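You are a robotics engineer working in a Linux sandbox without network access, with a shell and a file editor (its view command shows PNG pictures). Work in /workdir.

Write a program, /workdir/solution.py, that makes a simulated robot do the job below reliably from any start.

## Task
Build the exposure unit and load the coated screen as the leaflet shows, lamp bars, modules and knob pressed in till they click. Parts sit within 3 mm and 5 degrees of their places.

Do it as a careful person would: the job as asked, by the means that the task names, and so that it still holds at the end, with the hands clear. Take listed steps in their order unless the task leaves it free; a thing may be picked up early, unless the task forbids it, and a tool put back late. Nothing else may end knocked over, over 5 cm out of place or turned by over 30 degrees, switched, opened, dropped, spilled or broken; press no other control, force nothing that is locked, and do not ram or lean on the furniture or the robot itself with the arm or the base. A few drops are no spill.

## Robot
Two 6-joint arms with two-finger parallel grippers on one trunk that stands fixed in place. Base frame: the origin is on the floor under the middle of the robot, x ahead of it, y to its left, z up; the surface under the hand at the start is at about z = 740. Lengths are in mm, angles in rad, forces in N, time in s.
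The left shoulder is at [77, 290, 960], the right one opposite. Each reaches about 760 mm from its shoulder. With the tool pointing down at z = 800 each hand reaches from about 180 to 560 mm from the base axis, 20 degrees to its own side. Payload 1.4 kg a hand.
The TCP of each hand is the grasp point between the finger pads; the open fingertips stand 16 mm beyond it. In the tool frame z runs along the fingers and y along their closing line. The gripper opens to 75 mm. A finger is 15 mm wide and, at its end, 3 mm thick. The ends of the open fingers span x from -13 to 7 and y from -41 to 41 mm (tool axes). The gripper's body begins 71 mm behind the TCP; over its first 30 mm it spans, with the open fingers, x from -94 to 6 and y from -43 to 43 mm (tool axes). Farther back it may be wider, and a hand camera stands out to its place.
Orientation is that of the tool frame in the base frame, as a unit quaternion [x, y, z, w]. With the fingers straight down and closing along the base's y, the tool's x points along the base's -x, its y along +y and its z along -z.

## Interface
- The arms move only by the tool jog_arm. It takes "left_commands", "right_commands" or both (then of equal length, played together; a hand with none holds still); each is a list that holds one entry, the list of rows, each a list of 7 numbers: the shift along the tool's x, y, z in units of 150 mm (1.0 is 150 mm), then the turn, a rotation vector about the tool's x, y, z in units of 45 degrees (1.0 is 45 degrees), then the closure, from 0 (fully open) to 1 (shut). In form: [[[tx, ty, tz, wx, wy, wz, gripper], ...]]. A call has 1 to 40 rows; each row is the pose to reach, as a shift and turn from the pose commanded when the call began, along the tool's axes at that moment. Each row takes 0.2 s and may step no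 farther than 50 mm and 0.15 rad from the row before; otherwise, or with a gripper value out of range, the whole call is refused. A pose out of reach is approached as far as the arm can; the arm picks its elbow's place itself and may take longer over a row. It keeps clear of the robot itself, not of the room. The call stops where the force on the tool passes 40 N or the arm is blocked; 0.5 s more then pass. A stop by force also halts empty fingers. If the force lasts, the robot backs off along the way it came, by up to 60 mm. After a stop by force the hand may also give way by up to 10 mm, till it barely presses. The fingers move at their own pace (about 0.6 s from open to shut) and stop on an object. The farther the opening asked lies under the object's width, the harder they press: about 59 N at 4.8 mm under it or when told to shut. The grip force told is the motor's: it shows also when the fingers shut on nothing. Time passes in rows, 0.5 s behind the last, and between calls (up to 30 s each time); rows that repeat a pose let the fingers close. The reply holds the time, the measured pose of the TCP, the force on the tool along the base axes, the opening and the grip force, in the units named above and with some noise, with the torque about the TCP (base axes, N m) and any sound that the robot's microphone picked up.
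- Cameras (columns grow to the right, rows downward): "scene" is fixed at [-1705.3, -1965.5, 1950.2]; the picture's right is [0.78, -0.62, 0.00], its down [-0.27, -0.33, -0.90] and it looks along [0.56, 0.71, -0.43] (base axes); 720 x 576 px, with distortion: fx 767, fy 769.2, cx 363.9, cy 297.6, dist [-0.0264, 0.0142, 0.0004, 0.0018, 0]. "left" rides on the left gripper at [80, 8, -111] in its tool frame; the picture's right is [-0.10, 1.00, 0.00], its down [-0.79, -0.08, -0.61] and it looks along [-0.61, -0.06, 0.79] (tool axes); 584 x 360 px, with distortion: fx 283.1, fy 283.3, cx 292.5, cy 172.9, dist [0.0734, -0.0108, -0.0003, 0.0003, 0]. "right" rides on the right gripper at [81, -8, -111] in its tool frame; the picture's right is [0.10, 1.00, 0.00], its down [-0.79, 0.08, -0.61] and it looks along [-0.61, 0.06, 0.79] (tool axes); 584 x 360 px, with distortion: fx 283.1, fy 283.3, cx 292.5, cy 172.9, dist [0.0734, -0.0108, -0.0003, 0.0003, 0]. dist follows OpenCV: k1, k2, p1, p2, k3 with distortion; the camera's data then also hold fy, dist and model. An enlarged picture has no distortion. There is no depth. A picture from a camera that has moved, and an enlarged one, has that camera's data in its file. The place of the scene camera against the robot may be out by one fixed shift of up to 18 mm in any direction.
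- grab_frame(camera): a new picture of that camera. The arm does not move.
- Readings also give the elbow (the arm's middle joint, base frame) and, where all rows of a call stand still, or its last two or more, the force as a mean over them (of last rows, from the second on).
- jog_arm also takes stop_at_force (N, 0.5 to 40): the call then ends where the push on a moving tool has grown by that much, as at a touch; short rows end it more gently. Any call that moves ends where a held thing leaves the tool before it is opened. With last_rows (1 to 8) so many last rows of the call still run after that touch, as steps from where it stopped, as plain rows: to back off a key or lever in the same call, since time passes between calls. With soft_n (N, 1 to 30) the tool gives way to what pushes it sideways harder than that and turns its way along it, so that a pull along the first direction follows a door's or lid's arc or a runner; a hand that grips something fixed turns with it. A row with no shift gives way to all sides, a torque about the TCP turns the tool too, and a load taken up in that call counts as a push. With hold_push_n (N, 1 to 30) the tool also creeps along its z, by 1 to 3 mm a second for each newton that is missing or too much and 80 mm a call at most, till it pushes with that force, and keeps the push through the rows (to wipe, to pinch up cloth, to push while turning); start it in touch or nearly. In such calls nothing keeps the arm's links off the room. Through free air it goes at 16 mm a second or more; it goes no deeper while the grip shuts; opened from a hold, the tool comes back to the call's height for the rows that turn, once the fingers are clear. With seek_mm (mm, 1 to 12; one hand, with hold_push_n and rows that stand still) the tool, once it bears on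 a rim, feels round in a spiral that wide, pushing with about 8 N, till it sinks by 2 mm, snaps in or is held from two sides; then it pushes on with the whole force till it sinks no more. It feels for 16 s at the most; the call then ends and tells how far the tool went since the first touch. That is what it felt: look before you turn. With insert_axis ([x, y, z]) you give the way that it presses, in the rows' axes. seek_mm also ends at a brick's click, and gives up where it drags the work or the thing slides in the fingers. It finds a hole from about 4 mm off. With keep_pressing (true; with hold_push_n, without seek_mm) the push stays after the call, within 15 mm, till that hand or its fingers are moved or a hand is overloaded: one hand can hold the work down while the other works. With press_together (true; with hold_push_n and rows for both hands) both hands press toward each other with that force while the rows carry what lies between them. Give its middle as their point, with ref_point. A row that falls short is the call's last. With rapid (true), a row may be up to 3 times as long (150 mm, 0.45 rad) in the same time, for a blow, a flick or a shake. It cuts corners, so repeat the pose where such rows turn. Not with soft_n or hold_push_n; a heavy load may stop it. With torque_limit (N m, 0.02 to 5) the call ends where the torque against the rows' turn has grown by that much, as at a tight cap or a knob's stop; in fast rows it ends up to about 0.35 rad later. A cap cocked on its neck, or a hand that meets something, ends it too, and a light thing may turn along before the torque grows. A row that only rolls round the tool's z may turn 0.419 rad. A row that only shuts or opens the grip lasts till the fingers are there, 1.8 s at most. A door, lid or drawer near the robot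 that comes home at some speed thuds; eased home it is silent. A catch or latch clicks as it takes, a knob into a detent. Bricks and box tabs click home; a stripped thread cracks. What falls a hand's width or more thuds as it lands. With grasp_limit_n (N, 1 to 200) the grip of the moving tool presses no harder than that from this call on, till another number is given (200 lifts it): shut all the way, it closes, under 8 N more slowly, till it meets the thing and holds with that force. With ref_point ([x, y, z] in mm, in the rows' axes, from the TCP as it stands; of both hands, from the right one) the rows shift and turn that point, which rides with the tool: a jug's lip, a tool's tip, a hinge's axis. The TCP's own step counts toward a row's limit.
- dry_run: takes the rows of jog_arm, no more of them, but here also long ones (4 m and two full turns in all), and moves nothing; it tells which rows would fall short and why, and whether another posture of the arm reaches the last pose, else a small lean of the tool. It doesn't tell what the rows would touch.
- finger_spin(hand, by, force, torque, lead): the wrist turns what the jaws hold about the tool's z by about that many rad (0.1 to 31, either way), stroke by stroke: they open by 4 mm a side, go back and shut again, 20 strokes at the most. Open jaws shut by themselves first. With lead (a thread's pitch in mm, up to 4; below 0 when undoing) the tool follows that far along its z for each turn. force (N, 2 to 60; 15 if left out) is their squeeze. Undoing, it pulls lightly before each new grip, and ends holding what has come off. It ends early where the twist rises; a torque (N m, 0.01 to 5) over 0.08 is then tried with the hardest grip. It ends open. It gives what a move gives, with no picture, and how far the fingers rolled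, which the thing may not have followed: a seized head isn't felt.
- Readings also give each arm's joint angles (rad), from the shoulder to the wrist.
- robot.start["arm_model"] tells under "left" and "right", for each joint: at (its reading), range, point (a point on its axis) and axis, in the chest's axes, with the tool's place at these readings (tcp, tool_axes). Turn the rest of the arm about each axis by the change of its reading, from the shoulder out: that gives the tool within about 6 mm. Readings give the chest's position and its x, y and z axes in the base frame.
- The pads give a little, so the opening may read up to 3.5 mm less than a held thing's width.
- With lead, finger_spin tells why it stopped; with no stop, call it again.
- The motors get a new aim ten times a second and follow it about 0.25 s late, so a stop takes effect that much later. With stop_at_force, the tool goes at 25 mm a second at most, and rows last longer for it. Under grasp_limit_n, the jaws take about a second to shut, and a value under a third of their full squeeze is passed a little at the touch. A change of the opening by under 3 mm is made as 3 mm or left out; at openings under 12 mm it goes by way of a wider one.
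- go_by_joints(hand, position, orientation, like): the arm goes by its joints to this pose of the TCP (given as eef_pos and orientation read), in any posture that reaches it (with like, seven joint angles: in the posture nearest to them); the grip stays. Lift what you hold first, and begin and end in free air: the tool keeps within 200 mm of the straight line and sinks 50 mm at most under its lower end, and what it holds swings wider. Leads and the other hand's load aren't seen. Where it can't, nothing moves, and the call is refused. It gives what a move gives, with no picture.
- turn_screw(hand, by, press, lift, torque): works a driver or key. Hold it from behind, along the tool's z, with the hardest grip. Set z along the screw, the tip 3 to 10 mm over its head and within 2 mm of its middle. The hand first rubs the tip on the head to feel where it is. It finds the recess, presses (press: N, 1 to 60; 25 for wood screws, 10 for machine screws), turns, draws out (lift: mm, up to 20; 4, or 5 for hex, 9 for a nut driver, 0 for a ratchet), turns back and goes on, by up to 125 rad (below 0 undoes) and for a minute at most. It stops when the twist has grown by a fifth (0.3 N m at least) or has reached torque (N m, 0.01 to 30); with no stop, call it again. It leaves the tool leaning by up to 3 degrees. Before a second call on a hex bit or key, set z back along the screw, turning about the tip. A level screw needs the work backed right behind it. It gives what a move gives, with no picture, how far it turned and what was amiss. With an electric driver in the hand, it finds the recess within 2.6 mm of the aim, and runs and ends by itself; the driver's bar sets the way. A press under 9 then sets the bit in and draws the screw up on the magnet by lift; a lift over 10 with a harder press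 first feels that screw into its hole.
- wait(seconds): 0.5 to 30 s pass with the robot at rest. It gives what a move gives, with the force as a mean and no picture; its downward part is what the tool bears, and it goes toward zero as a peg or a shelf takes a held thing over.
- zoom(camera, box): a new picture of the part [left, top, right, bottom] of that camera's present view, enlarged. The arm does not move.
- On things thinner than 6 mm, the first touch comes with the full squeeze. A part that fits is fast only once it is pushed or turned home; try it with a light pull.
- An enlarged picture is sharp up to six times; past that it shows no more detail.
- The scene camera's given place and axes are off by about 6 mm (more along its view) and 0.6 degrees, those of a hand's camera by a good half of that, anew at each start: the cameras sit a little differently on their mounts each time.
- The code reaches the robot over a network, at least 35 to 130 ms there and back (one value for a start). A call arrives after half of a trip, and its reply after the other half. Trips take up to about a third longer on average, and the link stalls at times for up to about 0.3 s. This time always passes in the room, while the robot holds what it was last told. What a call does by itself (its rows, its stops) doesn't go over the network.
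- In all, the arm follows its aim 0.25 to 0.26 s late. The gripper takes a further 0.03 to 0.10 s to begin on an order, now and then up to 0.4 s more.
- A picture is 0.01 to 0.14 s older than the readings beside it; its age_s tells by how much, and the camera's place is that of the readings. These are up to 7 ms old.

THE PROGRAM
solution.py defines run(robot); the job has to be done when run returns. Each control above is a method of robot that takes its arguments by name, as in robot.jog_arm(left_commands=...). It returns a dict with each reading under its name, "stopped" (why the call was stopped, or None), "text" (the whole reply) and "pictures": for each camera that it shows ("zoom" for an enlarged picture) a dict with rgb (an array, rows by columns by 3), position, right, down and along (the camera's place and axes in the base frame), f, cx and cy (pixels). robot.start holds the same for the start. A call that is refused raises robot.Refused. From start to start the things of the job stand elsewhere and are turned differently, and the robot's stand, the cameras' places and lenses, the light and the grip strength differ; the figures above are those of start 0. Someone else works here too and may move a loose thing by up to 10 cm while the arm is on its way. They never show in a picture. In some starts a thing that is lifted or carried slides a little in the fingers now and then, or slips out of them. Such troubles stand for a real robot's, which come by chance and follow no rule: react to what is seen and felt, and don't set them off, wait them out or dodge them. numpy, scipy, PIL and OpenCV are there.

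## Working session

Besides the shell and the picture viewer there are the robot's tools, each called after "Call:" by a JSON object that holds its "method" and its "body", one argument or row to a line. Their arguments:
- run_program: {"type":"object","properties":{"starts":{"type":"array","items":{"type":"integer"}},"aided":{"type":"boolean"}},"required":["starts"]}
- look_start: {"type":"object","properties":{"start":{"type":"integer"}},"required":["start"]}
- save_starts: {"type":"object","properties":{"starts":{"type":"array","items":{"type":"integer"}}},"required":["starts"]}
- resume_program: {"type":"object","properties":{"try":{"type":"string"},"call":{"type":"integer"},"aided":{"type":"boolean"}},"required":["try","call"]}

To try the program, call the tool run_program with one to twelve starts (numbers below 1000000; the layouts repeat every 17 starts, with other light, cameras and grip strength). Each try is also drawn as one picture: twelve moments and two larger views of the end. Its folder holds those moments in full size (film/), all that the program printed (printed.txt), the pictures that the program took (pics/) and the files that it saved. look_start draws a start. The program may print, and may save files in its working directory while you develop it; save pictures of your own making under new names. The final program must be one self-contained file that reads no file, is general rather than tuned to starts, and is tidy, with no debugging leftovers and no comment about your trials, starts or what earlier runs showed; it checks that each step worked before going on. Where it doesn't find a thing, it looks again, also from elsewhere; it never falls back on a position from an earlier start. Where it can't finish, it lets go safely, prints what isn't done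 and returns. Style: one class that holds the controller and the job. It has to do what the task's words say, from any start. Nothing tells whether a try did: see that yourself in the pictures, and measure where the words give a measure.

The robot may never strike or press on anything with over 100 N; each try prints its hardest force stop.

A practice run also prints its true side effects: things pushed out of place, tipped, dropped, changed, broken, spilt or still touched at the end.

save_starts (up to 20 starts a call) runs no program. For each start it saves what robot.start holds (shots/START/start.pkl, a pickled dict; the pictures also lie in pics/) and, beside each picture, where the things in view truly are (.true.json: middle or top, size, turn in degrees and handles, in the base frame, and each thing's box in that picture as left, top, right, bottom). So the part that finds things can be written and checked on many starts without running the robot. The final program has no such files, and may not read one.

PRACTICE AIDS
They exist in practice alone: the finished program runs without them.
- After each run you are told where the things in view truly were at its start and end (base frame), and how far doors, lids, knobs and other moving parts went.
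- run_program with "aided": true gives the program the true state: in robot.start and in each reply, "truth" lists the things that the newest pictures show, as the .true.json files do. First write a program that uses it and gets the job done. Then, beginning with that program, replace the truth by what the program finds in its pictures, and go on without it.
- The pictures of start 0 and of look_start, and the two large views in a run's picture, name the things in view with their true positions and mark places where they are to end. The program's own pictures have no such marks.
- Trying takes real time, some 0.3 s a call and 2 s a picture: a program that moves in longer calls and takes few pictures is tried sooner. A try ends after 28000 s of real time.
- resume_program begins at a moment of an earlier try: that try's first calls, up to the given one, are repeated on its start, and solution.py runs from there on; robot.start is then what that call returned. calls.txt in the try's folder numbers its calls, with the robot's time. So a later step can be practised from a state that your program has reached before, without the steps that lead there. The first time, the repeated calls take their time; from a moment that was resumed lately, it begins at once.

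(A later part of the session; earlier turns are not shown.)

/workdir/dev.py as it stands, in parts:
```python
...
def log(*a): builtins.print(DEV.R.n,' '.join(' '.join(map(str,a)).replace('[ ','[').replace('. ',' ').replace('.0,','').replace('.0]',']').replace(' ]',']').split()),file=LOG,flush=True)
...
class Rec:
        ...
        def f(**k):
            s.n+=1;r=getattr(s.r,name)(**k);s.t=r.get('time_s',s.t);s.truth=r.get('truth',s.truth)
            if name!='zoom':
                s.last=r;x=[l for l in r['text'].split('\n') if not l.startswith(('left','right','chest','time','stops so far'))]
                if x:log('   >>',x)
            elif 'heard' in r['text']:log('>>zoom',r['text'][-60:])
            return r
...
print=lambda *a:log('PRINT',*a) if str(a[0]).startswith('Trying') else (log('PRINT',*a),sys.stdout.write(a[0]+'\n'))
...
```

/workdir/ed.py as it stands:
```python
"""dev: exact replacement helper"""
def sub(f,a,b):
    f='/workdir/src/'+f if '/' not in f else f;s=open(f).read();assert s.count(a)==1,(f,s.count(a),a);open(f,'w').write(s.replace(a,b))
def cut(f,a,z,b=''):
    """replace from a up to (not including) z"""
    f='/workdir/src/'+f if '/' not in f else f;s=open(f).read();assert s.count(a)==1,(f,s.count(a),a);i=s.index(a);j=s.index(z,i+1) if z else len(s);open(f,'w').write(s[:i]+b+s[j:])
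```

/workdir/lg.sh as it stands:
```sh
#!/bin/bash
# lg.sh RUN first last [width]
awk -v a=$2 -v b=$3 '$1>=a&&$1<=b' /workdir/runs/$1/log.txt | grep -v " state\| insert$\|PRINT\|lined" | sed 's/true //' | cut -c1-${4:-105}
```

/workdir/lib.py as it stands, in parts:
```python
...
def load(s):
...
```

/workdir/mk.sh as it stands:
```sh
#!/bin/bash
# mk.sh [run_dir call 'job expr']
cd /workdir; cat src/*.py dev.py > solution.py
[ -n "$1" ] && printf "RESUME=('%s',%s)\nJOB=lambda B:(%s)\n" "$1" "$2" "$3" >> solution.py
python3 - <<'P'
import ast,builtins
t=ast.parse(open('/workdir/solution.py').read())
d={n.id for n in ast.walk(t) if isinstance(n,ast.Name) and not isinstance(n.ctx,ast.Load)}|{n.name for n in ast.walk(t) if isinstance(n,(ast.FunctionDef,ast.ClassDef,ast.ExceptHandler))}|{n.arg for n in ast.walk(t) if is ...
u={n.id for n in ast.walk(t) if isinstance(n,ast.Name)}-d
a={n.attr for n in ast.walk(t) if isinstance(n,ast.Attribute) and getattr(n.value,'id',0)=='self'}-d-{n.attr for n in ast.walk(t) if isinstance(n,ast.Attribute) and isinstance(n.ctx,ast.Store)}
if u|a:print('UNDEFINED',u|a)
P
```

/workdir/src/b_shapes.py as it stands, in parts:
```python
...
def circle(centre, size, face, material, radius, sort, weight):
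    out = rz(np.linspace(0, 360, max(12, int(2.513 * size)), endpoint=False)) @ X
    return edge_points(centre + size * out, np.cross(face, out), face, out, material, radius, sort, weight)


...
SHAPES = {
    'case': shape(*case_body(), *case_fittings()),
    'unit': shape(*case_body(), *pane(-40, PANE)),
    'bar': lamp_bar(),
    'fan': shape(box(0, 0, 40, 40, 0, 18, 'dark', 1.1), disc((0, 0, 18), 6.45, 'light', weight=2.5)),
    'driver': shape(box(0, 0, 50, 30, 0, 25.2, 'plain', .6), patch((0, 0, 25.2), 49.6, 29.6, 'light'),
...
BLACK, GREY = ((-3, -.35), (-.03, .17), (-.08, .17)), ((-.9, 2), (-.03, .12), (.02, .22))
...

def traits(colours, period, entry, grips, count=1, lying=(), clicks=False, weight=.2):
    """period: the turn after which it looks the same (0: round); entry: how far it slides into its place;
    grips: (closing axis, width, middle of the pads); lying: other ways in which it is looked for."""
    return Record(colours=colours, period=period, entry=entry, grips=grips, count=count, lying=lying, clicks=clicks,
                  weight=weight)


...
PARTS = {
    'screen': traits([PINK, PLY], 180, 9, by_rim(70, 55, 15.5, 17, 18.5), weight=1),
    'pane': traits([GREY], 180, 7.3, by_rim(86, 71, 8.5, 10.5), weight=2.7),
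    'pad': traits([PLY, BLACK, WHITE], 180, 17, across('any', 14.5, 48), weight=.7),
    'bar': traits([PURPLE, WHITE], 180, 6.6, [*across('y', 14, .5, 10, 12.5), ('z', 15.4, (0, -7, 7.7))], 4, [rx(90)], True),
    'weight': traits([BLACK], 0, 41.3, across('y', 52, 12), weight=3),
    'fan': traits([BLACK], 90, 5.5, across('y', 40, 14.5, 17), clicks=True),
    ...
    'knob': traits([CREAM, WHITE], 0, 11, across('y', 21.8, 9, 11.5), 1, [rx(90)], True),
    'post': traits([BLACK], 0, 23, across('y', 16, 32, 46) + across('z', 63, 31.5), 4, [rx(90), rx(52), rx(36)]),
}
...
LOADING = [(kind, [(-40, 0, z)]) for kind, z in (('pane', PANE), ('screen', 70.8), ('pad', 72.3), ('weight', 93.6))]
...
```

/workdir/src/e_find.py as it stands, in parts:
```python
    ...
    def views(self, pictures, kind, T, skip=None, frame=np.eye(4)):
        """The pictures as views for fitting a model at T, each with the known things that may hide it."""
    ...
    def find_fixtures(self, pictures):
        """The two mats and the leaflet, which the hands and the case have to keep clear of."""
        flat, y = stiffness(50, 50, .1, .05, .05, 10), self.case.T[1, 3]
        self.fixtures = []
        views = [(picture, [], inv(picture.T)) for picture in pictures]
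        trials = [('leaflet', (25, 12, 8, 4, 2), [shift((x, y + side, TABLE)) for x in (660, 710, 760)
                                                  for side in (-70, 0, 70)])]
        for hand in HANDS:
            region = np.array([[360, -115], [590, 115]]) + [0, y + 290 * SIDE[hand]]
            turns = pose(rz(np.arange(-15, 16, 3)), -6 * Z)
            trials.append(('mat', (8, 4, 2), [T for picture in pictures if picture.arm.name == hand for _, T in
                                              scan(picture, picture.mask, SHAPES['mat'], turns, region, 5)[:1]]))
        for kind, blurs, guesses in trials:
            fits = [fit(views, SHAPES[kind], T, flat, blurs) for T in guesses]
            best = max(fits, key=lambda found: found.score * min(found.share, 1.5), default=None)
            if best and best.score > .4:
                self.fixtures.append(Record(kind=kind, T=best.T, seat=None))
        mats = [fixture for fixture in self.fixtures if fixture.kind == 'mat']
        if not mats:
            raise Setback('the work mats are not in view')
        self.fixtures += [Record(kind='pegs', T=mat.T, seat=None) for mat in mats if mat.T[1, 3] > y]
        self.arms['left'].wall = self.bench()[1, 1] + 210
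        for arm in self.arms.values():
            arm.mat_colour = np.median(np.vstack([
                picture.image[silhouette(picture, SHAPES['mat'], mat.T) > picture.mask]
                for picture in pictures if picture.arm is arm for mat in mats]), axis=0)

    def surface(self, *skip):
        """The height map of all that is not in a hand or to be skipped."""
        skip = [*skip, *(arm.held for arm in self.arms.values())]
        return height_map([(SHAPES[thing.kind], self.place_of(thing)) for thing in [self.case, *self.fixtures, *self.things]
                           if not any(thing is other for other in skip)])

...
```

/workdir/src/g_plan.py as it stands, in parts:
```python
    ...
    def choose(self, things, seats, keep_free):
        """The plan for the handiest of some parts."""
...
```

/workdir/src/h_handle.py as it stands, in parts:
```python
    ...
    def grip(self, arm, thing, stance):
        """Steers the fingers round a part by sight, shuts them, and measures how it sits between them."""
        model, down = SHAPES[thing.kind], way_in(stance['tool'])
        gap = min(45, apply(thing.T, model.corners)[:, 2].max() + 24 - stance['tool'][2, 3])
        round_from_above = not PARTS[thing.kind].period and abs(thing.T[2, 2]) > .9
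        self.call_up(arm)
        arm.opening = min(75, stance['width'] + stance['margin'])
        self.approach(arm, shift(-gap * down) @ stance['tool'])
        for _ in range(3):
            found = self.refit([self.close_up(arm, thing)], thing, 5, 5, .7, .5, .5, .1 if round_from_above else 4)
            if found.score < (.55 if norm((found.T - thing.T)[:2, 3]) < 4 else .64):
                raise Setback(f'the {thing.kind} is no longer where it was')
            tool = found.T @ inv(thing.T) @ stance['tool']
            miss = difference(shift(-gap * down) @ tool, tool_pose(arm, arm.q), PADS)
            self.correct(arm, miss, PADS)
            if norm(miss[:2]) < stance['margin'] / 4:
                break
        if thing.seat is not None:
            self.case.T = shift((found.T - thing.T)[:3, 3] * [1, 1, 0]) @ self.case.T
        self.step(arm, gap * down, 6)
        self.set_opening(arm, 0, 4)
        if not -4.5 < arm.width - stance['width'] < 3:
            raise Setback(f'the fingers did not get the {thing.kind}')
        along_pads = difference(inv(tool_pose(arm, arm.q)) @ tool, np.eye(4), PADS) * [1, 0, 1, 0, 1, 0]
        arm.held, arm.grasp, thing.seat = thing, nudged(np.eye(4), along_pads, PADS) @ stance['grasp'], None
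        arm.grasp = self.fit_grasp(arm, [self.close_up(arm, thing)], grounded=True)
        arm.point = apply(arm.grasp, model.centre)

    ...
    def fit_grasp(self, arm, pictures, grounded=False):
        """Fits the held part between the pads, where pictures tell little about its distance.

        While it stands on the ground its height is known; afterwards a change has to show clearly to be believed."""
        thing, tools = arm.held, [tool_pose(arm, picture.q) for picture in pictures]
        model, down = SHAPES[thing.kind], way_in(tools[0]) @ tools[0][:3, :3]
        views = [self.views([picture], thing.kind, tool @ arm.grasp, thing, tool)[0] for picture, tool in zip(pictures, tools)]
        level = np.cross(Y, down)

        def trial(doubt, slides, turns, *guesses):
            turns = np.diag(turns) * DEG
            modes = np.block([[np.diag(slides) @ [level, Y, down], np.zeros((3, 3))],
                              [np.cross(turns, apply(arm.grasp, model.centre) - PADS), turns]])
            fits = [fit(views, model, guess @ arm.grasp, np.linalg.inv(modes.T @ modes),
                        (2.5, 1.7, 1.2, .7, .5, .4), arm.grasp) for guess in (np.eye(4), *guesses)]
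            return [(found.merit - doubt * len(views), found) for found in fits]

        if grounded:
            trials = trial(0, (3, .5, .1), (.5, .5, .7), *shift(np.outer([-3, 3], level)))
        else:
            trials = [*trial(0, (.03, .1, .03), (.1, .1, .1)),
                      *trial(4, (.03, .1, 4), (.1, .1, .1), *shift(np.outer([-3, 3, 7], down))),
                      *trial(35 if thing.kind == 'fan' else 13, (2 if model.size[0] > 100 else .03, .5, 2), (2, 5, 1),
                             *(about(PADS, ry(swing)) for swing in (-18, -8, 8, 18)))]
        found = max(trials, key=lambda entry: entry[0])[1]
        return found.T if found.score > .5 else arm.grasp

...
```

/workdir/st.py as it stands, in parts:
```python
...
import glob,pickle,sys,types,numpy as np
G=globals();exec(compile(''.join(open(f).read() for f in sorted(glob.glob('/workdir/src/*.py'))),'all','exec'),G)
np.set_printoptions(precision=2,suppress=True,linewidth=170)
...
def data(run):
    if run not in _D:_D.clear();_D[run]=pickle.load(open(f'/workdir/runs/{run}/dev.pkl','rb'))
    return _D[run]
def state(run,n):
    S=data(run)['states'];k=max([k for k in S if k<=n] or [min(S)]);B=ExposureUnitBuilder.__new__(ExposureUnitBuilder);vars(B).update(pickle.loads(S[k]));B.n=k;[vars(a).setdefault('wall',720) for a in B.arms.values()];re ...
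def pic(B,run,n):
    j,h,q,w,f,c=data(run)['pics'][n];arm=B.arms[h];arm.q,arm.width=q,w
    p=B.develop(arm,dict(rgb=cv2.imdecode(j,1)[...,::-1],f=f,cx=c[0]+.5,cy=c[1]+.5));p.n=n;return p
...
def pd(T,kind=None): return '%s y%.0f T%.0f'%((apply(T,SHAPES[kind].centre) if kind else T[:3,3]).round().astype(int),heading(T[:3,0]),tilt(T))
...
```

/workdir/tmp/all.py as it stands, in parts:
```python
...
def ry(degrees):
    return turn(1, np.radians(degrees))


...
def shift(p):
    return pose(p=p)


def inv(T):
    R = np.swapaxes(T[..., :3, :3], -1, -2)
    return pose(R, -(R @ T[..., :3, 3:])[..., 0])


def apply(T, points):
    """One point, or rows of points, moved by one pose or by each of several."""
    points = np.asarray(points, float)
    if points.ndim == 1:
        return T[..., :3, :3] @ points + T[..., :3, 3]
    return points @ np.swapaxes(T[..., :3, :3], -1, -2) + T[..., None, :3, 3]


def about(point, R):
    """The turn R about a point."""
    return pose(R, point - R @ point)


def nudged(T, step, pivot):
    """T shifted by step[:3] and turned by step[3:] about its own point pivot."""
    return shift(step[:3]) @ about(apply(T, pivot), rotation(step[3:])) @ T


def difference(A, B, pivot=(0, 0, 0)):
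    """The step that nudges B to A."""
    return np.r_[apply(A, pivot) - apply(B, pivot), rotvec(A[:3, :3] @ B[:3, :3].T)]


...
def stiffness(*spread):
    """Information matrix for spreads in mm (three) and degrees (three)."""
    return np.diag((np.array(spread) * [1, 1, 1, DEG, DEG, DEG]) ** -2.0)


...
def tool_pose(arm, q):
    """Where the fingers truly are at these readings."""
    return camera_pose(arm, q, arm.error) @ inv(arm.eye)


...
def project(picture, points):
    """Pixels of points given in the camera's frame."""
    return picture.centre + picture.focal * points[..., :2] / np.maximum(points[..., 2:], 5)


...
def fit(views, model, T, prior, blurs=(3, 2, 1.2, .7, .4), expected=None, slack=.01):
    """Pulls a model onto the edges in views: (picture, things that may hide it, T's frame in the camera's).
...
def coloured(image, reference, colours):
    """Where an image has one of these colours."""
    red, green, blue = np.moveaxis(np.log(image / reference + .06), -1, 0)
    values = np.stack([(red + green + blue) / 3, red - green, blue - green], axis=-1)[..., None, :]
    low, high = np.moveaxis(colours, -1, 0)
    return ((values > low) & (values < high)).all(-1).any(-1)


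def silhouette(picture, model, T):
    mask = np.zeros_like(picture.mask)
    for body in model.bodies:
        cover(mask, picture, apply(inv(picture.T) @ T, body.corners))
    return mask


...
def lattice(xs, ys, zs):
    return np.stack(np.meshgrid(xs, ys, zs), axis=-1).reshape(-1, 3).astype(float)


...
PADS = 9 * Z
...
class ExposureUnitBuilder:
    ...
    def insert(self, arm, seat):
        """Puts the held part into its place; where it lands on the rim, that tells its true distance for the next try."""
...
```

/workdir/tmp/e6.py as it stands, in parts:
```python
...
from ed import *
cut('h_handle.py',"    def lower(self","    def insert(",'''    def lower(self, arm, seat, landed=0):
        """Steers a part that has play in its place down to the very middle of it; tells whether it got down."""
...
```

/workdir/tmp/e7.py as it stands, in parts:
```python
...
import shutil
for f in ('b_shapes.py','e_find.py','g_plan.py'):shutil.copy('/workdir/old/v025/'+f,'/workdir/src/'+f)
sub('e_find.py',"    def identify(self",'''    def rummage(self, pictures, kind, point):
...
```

```bash
cd /workdir; cat > tmp/e8.py <<'E'
import sys;sys.path.insert(0,'/workdir')
from ed import *
cut('e_find.py',"            arm.mat_colour = np.median","\n    def surface",'''            pixels = 1 + np.vstack([picture.image[silhouette(picture, SHAPES['mat'], mat.T) > picture.mask]
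                                    for picture in pictures if picture.arm is arm for mat in mats])
            arm.mat_colour = np.median(pixels / pixels[:, 1:2], axis=0) * np.median(pixels[:, 1])
''')
E
python3 tmp/e8.py; cat > t15.py <<'E'
from st import *
import collections
R=collections.defaultdict(list)
for r in sorted(glob.glob('runs/02[45]_*')):
    r=r[5:];B=state(r,0);ps=[pic(B,r,n) for n in sorted(data(r)['pics'])[:12]];mats=[f for f in B.fixtures if f.kind=='mat']
    for arm in B.arms.values():
        px=1+np.vstack([p.image[silhouette(p,SHAPES['mat'],m.T)>p.mask] for p in ps if p.arm is arm for m in mats]);arm.mat_colour=np.median(px/px[:,1:2],0)*np.median(px[:,1])
    for n,tag,pn,*_ in data(r)['shots']:
        if n<=B.n and tag.startswith('inspect'):
            k=tag.split()[1];p=pic(B,r,pn)
            for t in B.things:
                if t.kind==k and norm(project(p,apply(inv(p.T),apply(t.T,SHAPES[k].centre)))-(292,180))<90:
                    px=p.image[cv2.erode(silhouette(p,SHAPES[k],t.T),None)>p.mask][::20]
                    if len(px)>20:R[k].append((r,px/p.arm.mat_colour))
pickle.dump(dict(R),open('tmp/col.pkl','wb'))
E
python3 t15.py; cat > t16.py <<'E'
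from st import *
R=pickle.load(open('tmp/col.pkl','rb'))
for k,L in R.items():
    fr=[coloured(px,1,PARTS[k].colours).mean() for r,px in L];v=[np.log(px+.06) for r,px in L];m=np.array([np.median(np.c_[x.mean(1),x[:,0]-x[:,1],x[:,2]-x[:,1]],0) for x in v])
    print(k,len(L),'frac',np.percentile(fr,[0,5,50]),*np.percentile(m,[1,50,99],axis=0).T)
E
python3 t16.py
```

```text
screen 29 frac [0.69 0.79 0.88] [-0.38 -0.04  0.23] [0.26 0.56 0.71] [-0.11  0.22  0.33]
pane 50 frac [0.63 0.68 0.77] [-0.08  0.17  0.48] [0.03 0.05 0.06] [0.05 0.06 0.08]
pad 42 frac [0.78 0.8  0.9 ] [0.1  0.29 0.46] [0.01 0.14 0.18] [-0.2  -0.17 -0.05]
bar 298 frac [0.45 0.7  0.89] [-0.88  0.04  0.56] [-0.    0.11  0.42] [0.06 0.24 0.78]
weight 61 frac [0.05 0.21 0.91] [-1.11 -0.73 -0.13] [0.   0.03 0.05] [0.03 0.06 0.08]
fan 66 frac [0.74 0.75 0.86] [-1.1  -0.82 -0.54] [0.01 0.04 0.06] [0.03 0.06 0.08]
switch 71 frac [0.62 0.84 0.94] [-1.03 -0.34  0.1 ] [0.53 0.86 1.01] [-0.14 -0.06  0.01]
driver 62 frac [0.43 0.62 0.84] [-0.38  0.01  0.63] [-0.02  0.03  0.07] [0.01 0.08 0.13]
knob 72 frac [0.5  0.57 0.92] [-0.24  0.27  0.56] [-0.01  0.06  0.09] [-0.04 -0.01  0.12]
post 277 frac [0.19 0.68 0.9 ] [-1.4  -0.98 -0.22] [0.01 0.04 0.1 ] [0.   0.05 0.09]
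```

```bash
cd /workdir; cat > tmp/e9.py <<'E'
import sys;sys.path.insert(0,'/workdir')
from ed import *
sub('b_shapes.py',"\n\n\ndef traits(","\nSHEEN = ((-.35, .1), (0, .09), (.025, .12))\n\n\ndef traits(")
sub('b_shapes.py',"'weight': traits([BLACK]","'weight': traits([BLACK, SHEEN]")
sub('b_shapes.py',"'post': traits([BLACK]","'post': traits([BLACK, SHEEN]")
E
python3 tmp/e9.py; python3 t16.py | grep "weight\|post"; cat > t14.py <<'E'
from st import *
r='025_start30';B=state(r,976);t=[t for t in B.things if t.kind=='weight'][0];P=B.choose([t],[shift(LOADING[3][1][0])],());arm=P.arm;M=SHAPES['weight'];ims=[]
def dr(p,T):
    f=fit(B.views([p],'weight',T,t),M,T,stiffness(*[.001]*6),(.4,));im=p.rgb[...,::-1].copy();print(p.n,pd(T,'weight'),round(f.score,2),round(f.merit))
    for x,c in zip(f.matches[0].pixels,f.matches[0].crisp):cv2.circle(im,tuple(x.round().astype(int)),2,(0,255,0) if c>.2 else (0,0,255),-1)
    ims.append(im[:,130:450])
for n in (972,974,976):dr(pic(B,r,n),t.T)
arm.held,arm.grasp=t,P.pick['grasp'];p=pic(B,r,990);T=tool_pose(arm,p.q)@arm.grasp;dr(p,T)
fs=[fit(B.views([p],'weight',T,t),M,nudged(T,s,M.centre),stiffness(5,5,5,15,15,15),(2.5,1.7,1.2,.7,.5,.4)) for s in B.chance.normal(0,[2,2,2,.2,.2,.1],(30,6))];f=max(fs,key=lambda f:f.merit);dr(p,f.T)
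print(difference(inv(tool_pose(arm,p.q))@f.T,arm.grasp,M.centre)*[1,1,1,57,57,57])
cv2.imwrite('m.png',np.hstack(ims))
E
python3 t14.py
```

```text
weight 61 frac [0.69 0.82 0.93] [-1.11 -0.73 -0.13] [0.   0.03 0.05] [0.03 0.06 0.08]
post 277 frac [0.6  0.81 0.92] [-1.4  -0.98 -0.22] [0.01 0.04 0.1 ] [0.   0.05 0.09]
972 [ 620 -395  760] y-29 T12 0.46 0
974 [ 620 -395  760] y-29 T12 0.8 29
976 [ 620 -395  760] y-29 T12 0.79 15
990 [383  25 908] y20 T1 0.36 -4
990 [381  30 897] y20 T2 0.99 44
[-3.99  0.14 11.74 -0.85  0.68  0.13]
```

View /workdir/m.png

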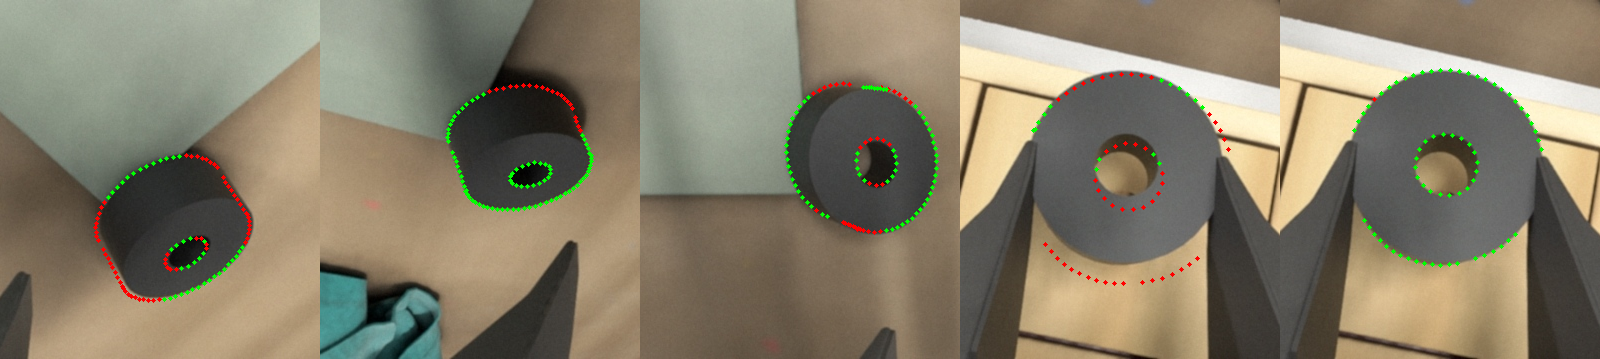

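```bash
cd /workdir; ./lg.sh 025_start30 951 984 120 | grep "correct\|picked\|grasp\|inspect"; python3 - <<'E'
import re,glob,numpy as np
rows=[]
for f in glob.glob('/workdir/runs/02[45]_*/log.txt'):
    for l in open(f):
        m=re.match(r'\d+ inspect (\w+) ([\d.]+) \[(.*?)\].*true \[(.*?)\]',l)
        if m and float(m[2])>.8:
            a,b=np.array(m[3].split(),float),np.array(m[4].split(),float)
            if np.linalg.norm(a-b)<25:rows.append((min(np.hypot(b[0]-60,b[1]-s) for s in(300,-300)),a[2]-b[2]))
r=np.array(rows)
for lo in range(200,700,50):
    s=r[(r[:,0]>lo)&(r[:,0]<lo+50),1]
    if len(s):print(lo,len(s),s.mean().round(1),s.std().round(1),s.min().round(1),s.max().round(1))
E
grep -h picked runs/025_*/log.txt | sed 's/.*picked \([a-z]*\).*sag \[/\1 /' | awk '{if($4>2.5||$4<-5)print}' | head
```

```text
955 correct [0.1 3.9 0.5 0.2 -0 0]
959 grasp1 0.81 n73 [-0.4 0.2 0.2 -0.1 -0.3 0.1]
959 picked weight w 51.3 sag [0.5 -0.4 -0.3 -0.4 -0.1 0.1]
976 inspect weight 0.92 [620.4 -394.7 759.7] y-29.2 T11.8 [622 -387 756] y175 T12
980 correct [0.1 1.9 2.4 1 -0.2 0.1]
984 grasp1 0.81 n66 [2.1 -0.1 1.6 0.1 -0.8 0.4]
984 picked weight w 47.9 sag [2.3 0.2 5.1 -0 -0.6 -0.2]
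200 19 0.9 1.0 0.0 4.2
250 47 0.6 0.4 0.0 2.0
300 85 0.6 0.7 -0.3 3.1
350 114 0.7 0.7 -1.2 3.2
400 105 0.5 0.8 -4.7 4.3
450 58 0.4 1.0 -3.0 2.8
500 47 0.9 1.0 -2.3 2.6
550 39 1.5 1.1 0.0 3.8
600 22 0.8 0.8 -0.2 3.1
post -2.6 0.4 5.2 -0.5 0.6 0.1]
driver 1.2 -0.4 2.7 0.2 -0.2 0.1]
post -0.8 2.4 3 0.4 0.5 0.5]
pane 0.7 1.7 3.7 -0 -0.1 0.1]
driver 2.3 -1.4 8.4 -0.9 0.2 0.2]
weight 0.9 0.8 2.6 -0.1 -0.1 0.3]
switch 0.8 1.5 6.4 0.9 -0.6 -0.1]
weight 2.3 0.2 5.1 -0 -0.6 -0.2]
fan 3.9 -0.8 5.1 -0.1 -1.1 0.2]
switch 1.6 -2 5.1 -0.4 -0.8 0]
```

```bash
cd /workdir; grep -h picked runs/02[45]_*/log.txt | awk '{print $3,int($5+.5)}' | sort -k1,1 -k2n | uniq -c | awk '{printf "%s:%s(%s) ",$2,$3,$1}'; cat > tmp/e10.py <<'E'
import sys;sys.path.insert(0,'/workdir')
from ed import *
sub('h_handle.py',"""                             *(about(PADS, ry(swing)) for swing in (-18, -8, 8, 18)))]""","""                             *(about(PADS, ry(swing)) for swing in (-18, -8, 8, 18))),
                      *trial(35 if thing.kind == 'fan' else 15, (4, .3, 6), (1, 2, .5),
                             *shift(lattice([-3, 3], [0], [0, 6]) @ [level, Y, down]))]""")
sub('h_handle.py',"return found.T if found.score > .5 else arm.grasp","return found.T if found.score > (.5 if grounded else .65) else arm.grasp")
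E
python3 tmp/e10.py; echo; grep -h -A1 grasp3 runs/025_*/log.txt | grep grasp3 | cut -d' ' -f3- | tr '\n' ';'; grep -B3 "did not get" runs/025_*/log.txt | grep -v PRINT | cut -d/ -f2- | cut -c1-140
```

```text
bar:13(120) bar:15(30) driver:29(14) driver:49(12) driver:50(3) fan:39(24) fan:40(2) fan:41(2) knob:20(6) knob:21(22) pad:14(52) pane:13(3) pane:14(22) post:14(1) post:15(117) post:62(1) screen:13(29) switch:23(28) switch:24(1) weight:48(20) weight:50(2) weight:51(14) weight:52(4) 
0.99 n70 [0.6 -0 -0.9 0 0.1 0.1];0.84 n121 [0 -0.2 0 -0.2 0.1 0.4];0.97 n99 [0 0.2 0 -0.1 0.9 -0.3];0.99 n68 [0 -0.1 -0 0 0 0];0.85 n94 [-0.5 0.2 3.7 -0 0 -0];0.76 n76 [-0 -0.2 0 1.1 -0.3 -0.2];1.00 n92 [-1.7 0.4 6.6 -0 0.2 -0.3];1.00 n76 [0.3 0 -1 -0.1 0.1 0];0.97 n81 [-0 0 -0 -0 -0.1 0];0.81 n88 [1.4 -0 3.5 -0 -0.2 0];0.99 n59 [1.2 -0.8 0.7 1.8 3.6 0.6];0.90 n72 [0 -0 -0 -0 0.1 -0];0.89 n66 [-0.8 -0 1.5 0 -0.1 -0];0.63 n40 [0 -0 0 -0 0.3 0];0.98 n74 [0.3 -0 -0.9 -0 0.1 0];0.92 n71 [0 -0 -0 -0 -0 0.];0.95 n161 [-0 0 0 -0.6 0.1 0.1];0.97 n107 [-3.1 0.3 11.4 0.8 -3.3 0.2];0.96 n118 [0.5 0.2 0.5 -2.7 0 0];0.91 n88 [0.3 -0 1.1 -0 -0.2 0];0.89 n136 [0.4 0 2.9 -0.1 -4.3 -0];1.00 n42 [-1.6 0.1 1.2 -0.1 0.2 -0.1];0.99 n125 [-0.3 -0 0.4 0.4 3.1 0.1];0.97 n70 [0 -0.1 -0 0 0.2 0];0.53 n66 [-0.3 -0.8 1 -6.1 25.1 5.3];0.89 n137 [0.1 -0.3 10.4 0.3 0 -0.3];0.94 n126 [3.6 0.7 -5.3 1.7 0 -0.1];0.97 n134 [0 -0.1 0 -0.5 0 -0];0.88 n102 [0 0 -0 0 0.1 0.1];025_start25/log.txt-497 plan fan 8.5 r@[663 -374 775] tilt17 ask17 m18 -> r@[411 -50 793] tilt7 ask0 m8
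025_start25/log.txt-500 refit fan 0.95 n118 [-0.9 -1.5 0.9 0.7 -0.3 -0.3]
025_start25/log.txt-500 correct [-0.5 0.3 1.8 0.6 -0.2 -0.1]
025_start25/log.txt:503 SETBACK in grip the fingers did not get the fan
--
025_start33/log.txt-439 plan switch 16.7 r@[580 -444 760] tilt40 ask1 m18 -> r@[518 -384 769] tilt40 ask0 m8 STAGE
025_start33/log.txt-442 refit switch 1.00 n77 [1.8 3.2 1.1 -0.1 0.1 0.6]
025_start33/log.txt-442 correct [1.3 4.1 1.3 0.3 0.3 0.6]
025_start33/log.txt:445 SETBACK in grip the fingers did not get the switch
```

```bash
cd /workdir; sed -i "s/if not -4.5 < arm.width - stance/if not -5.5 < arm.width - stance/" src/h_handle.py; ./mk.sh
```

```text
(no output)
```

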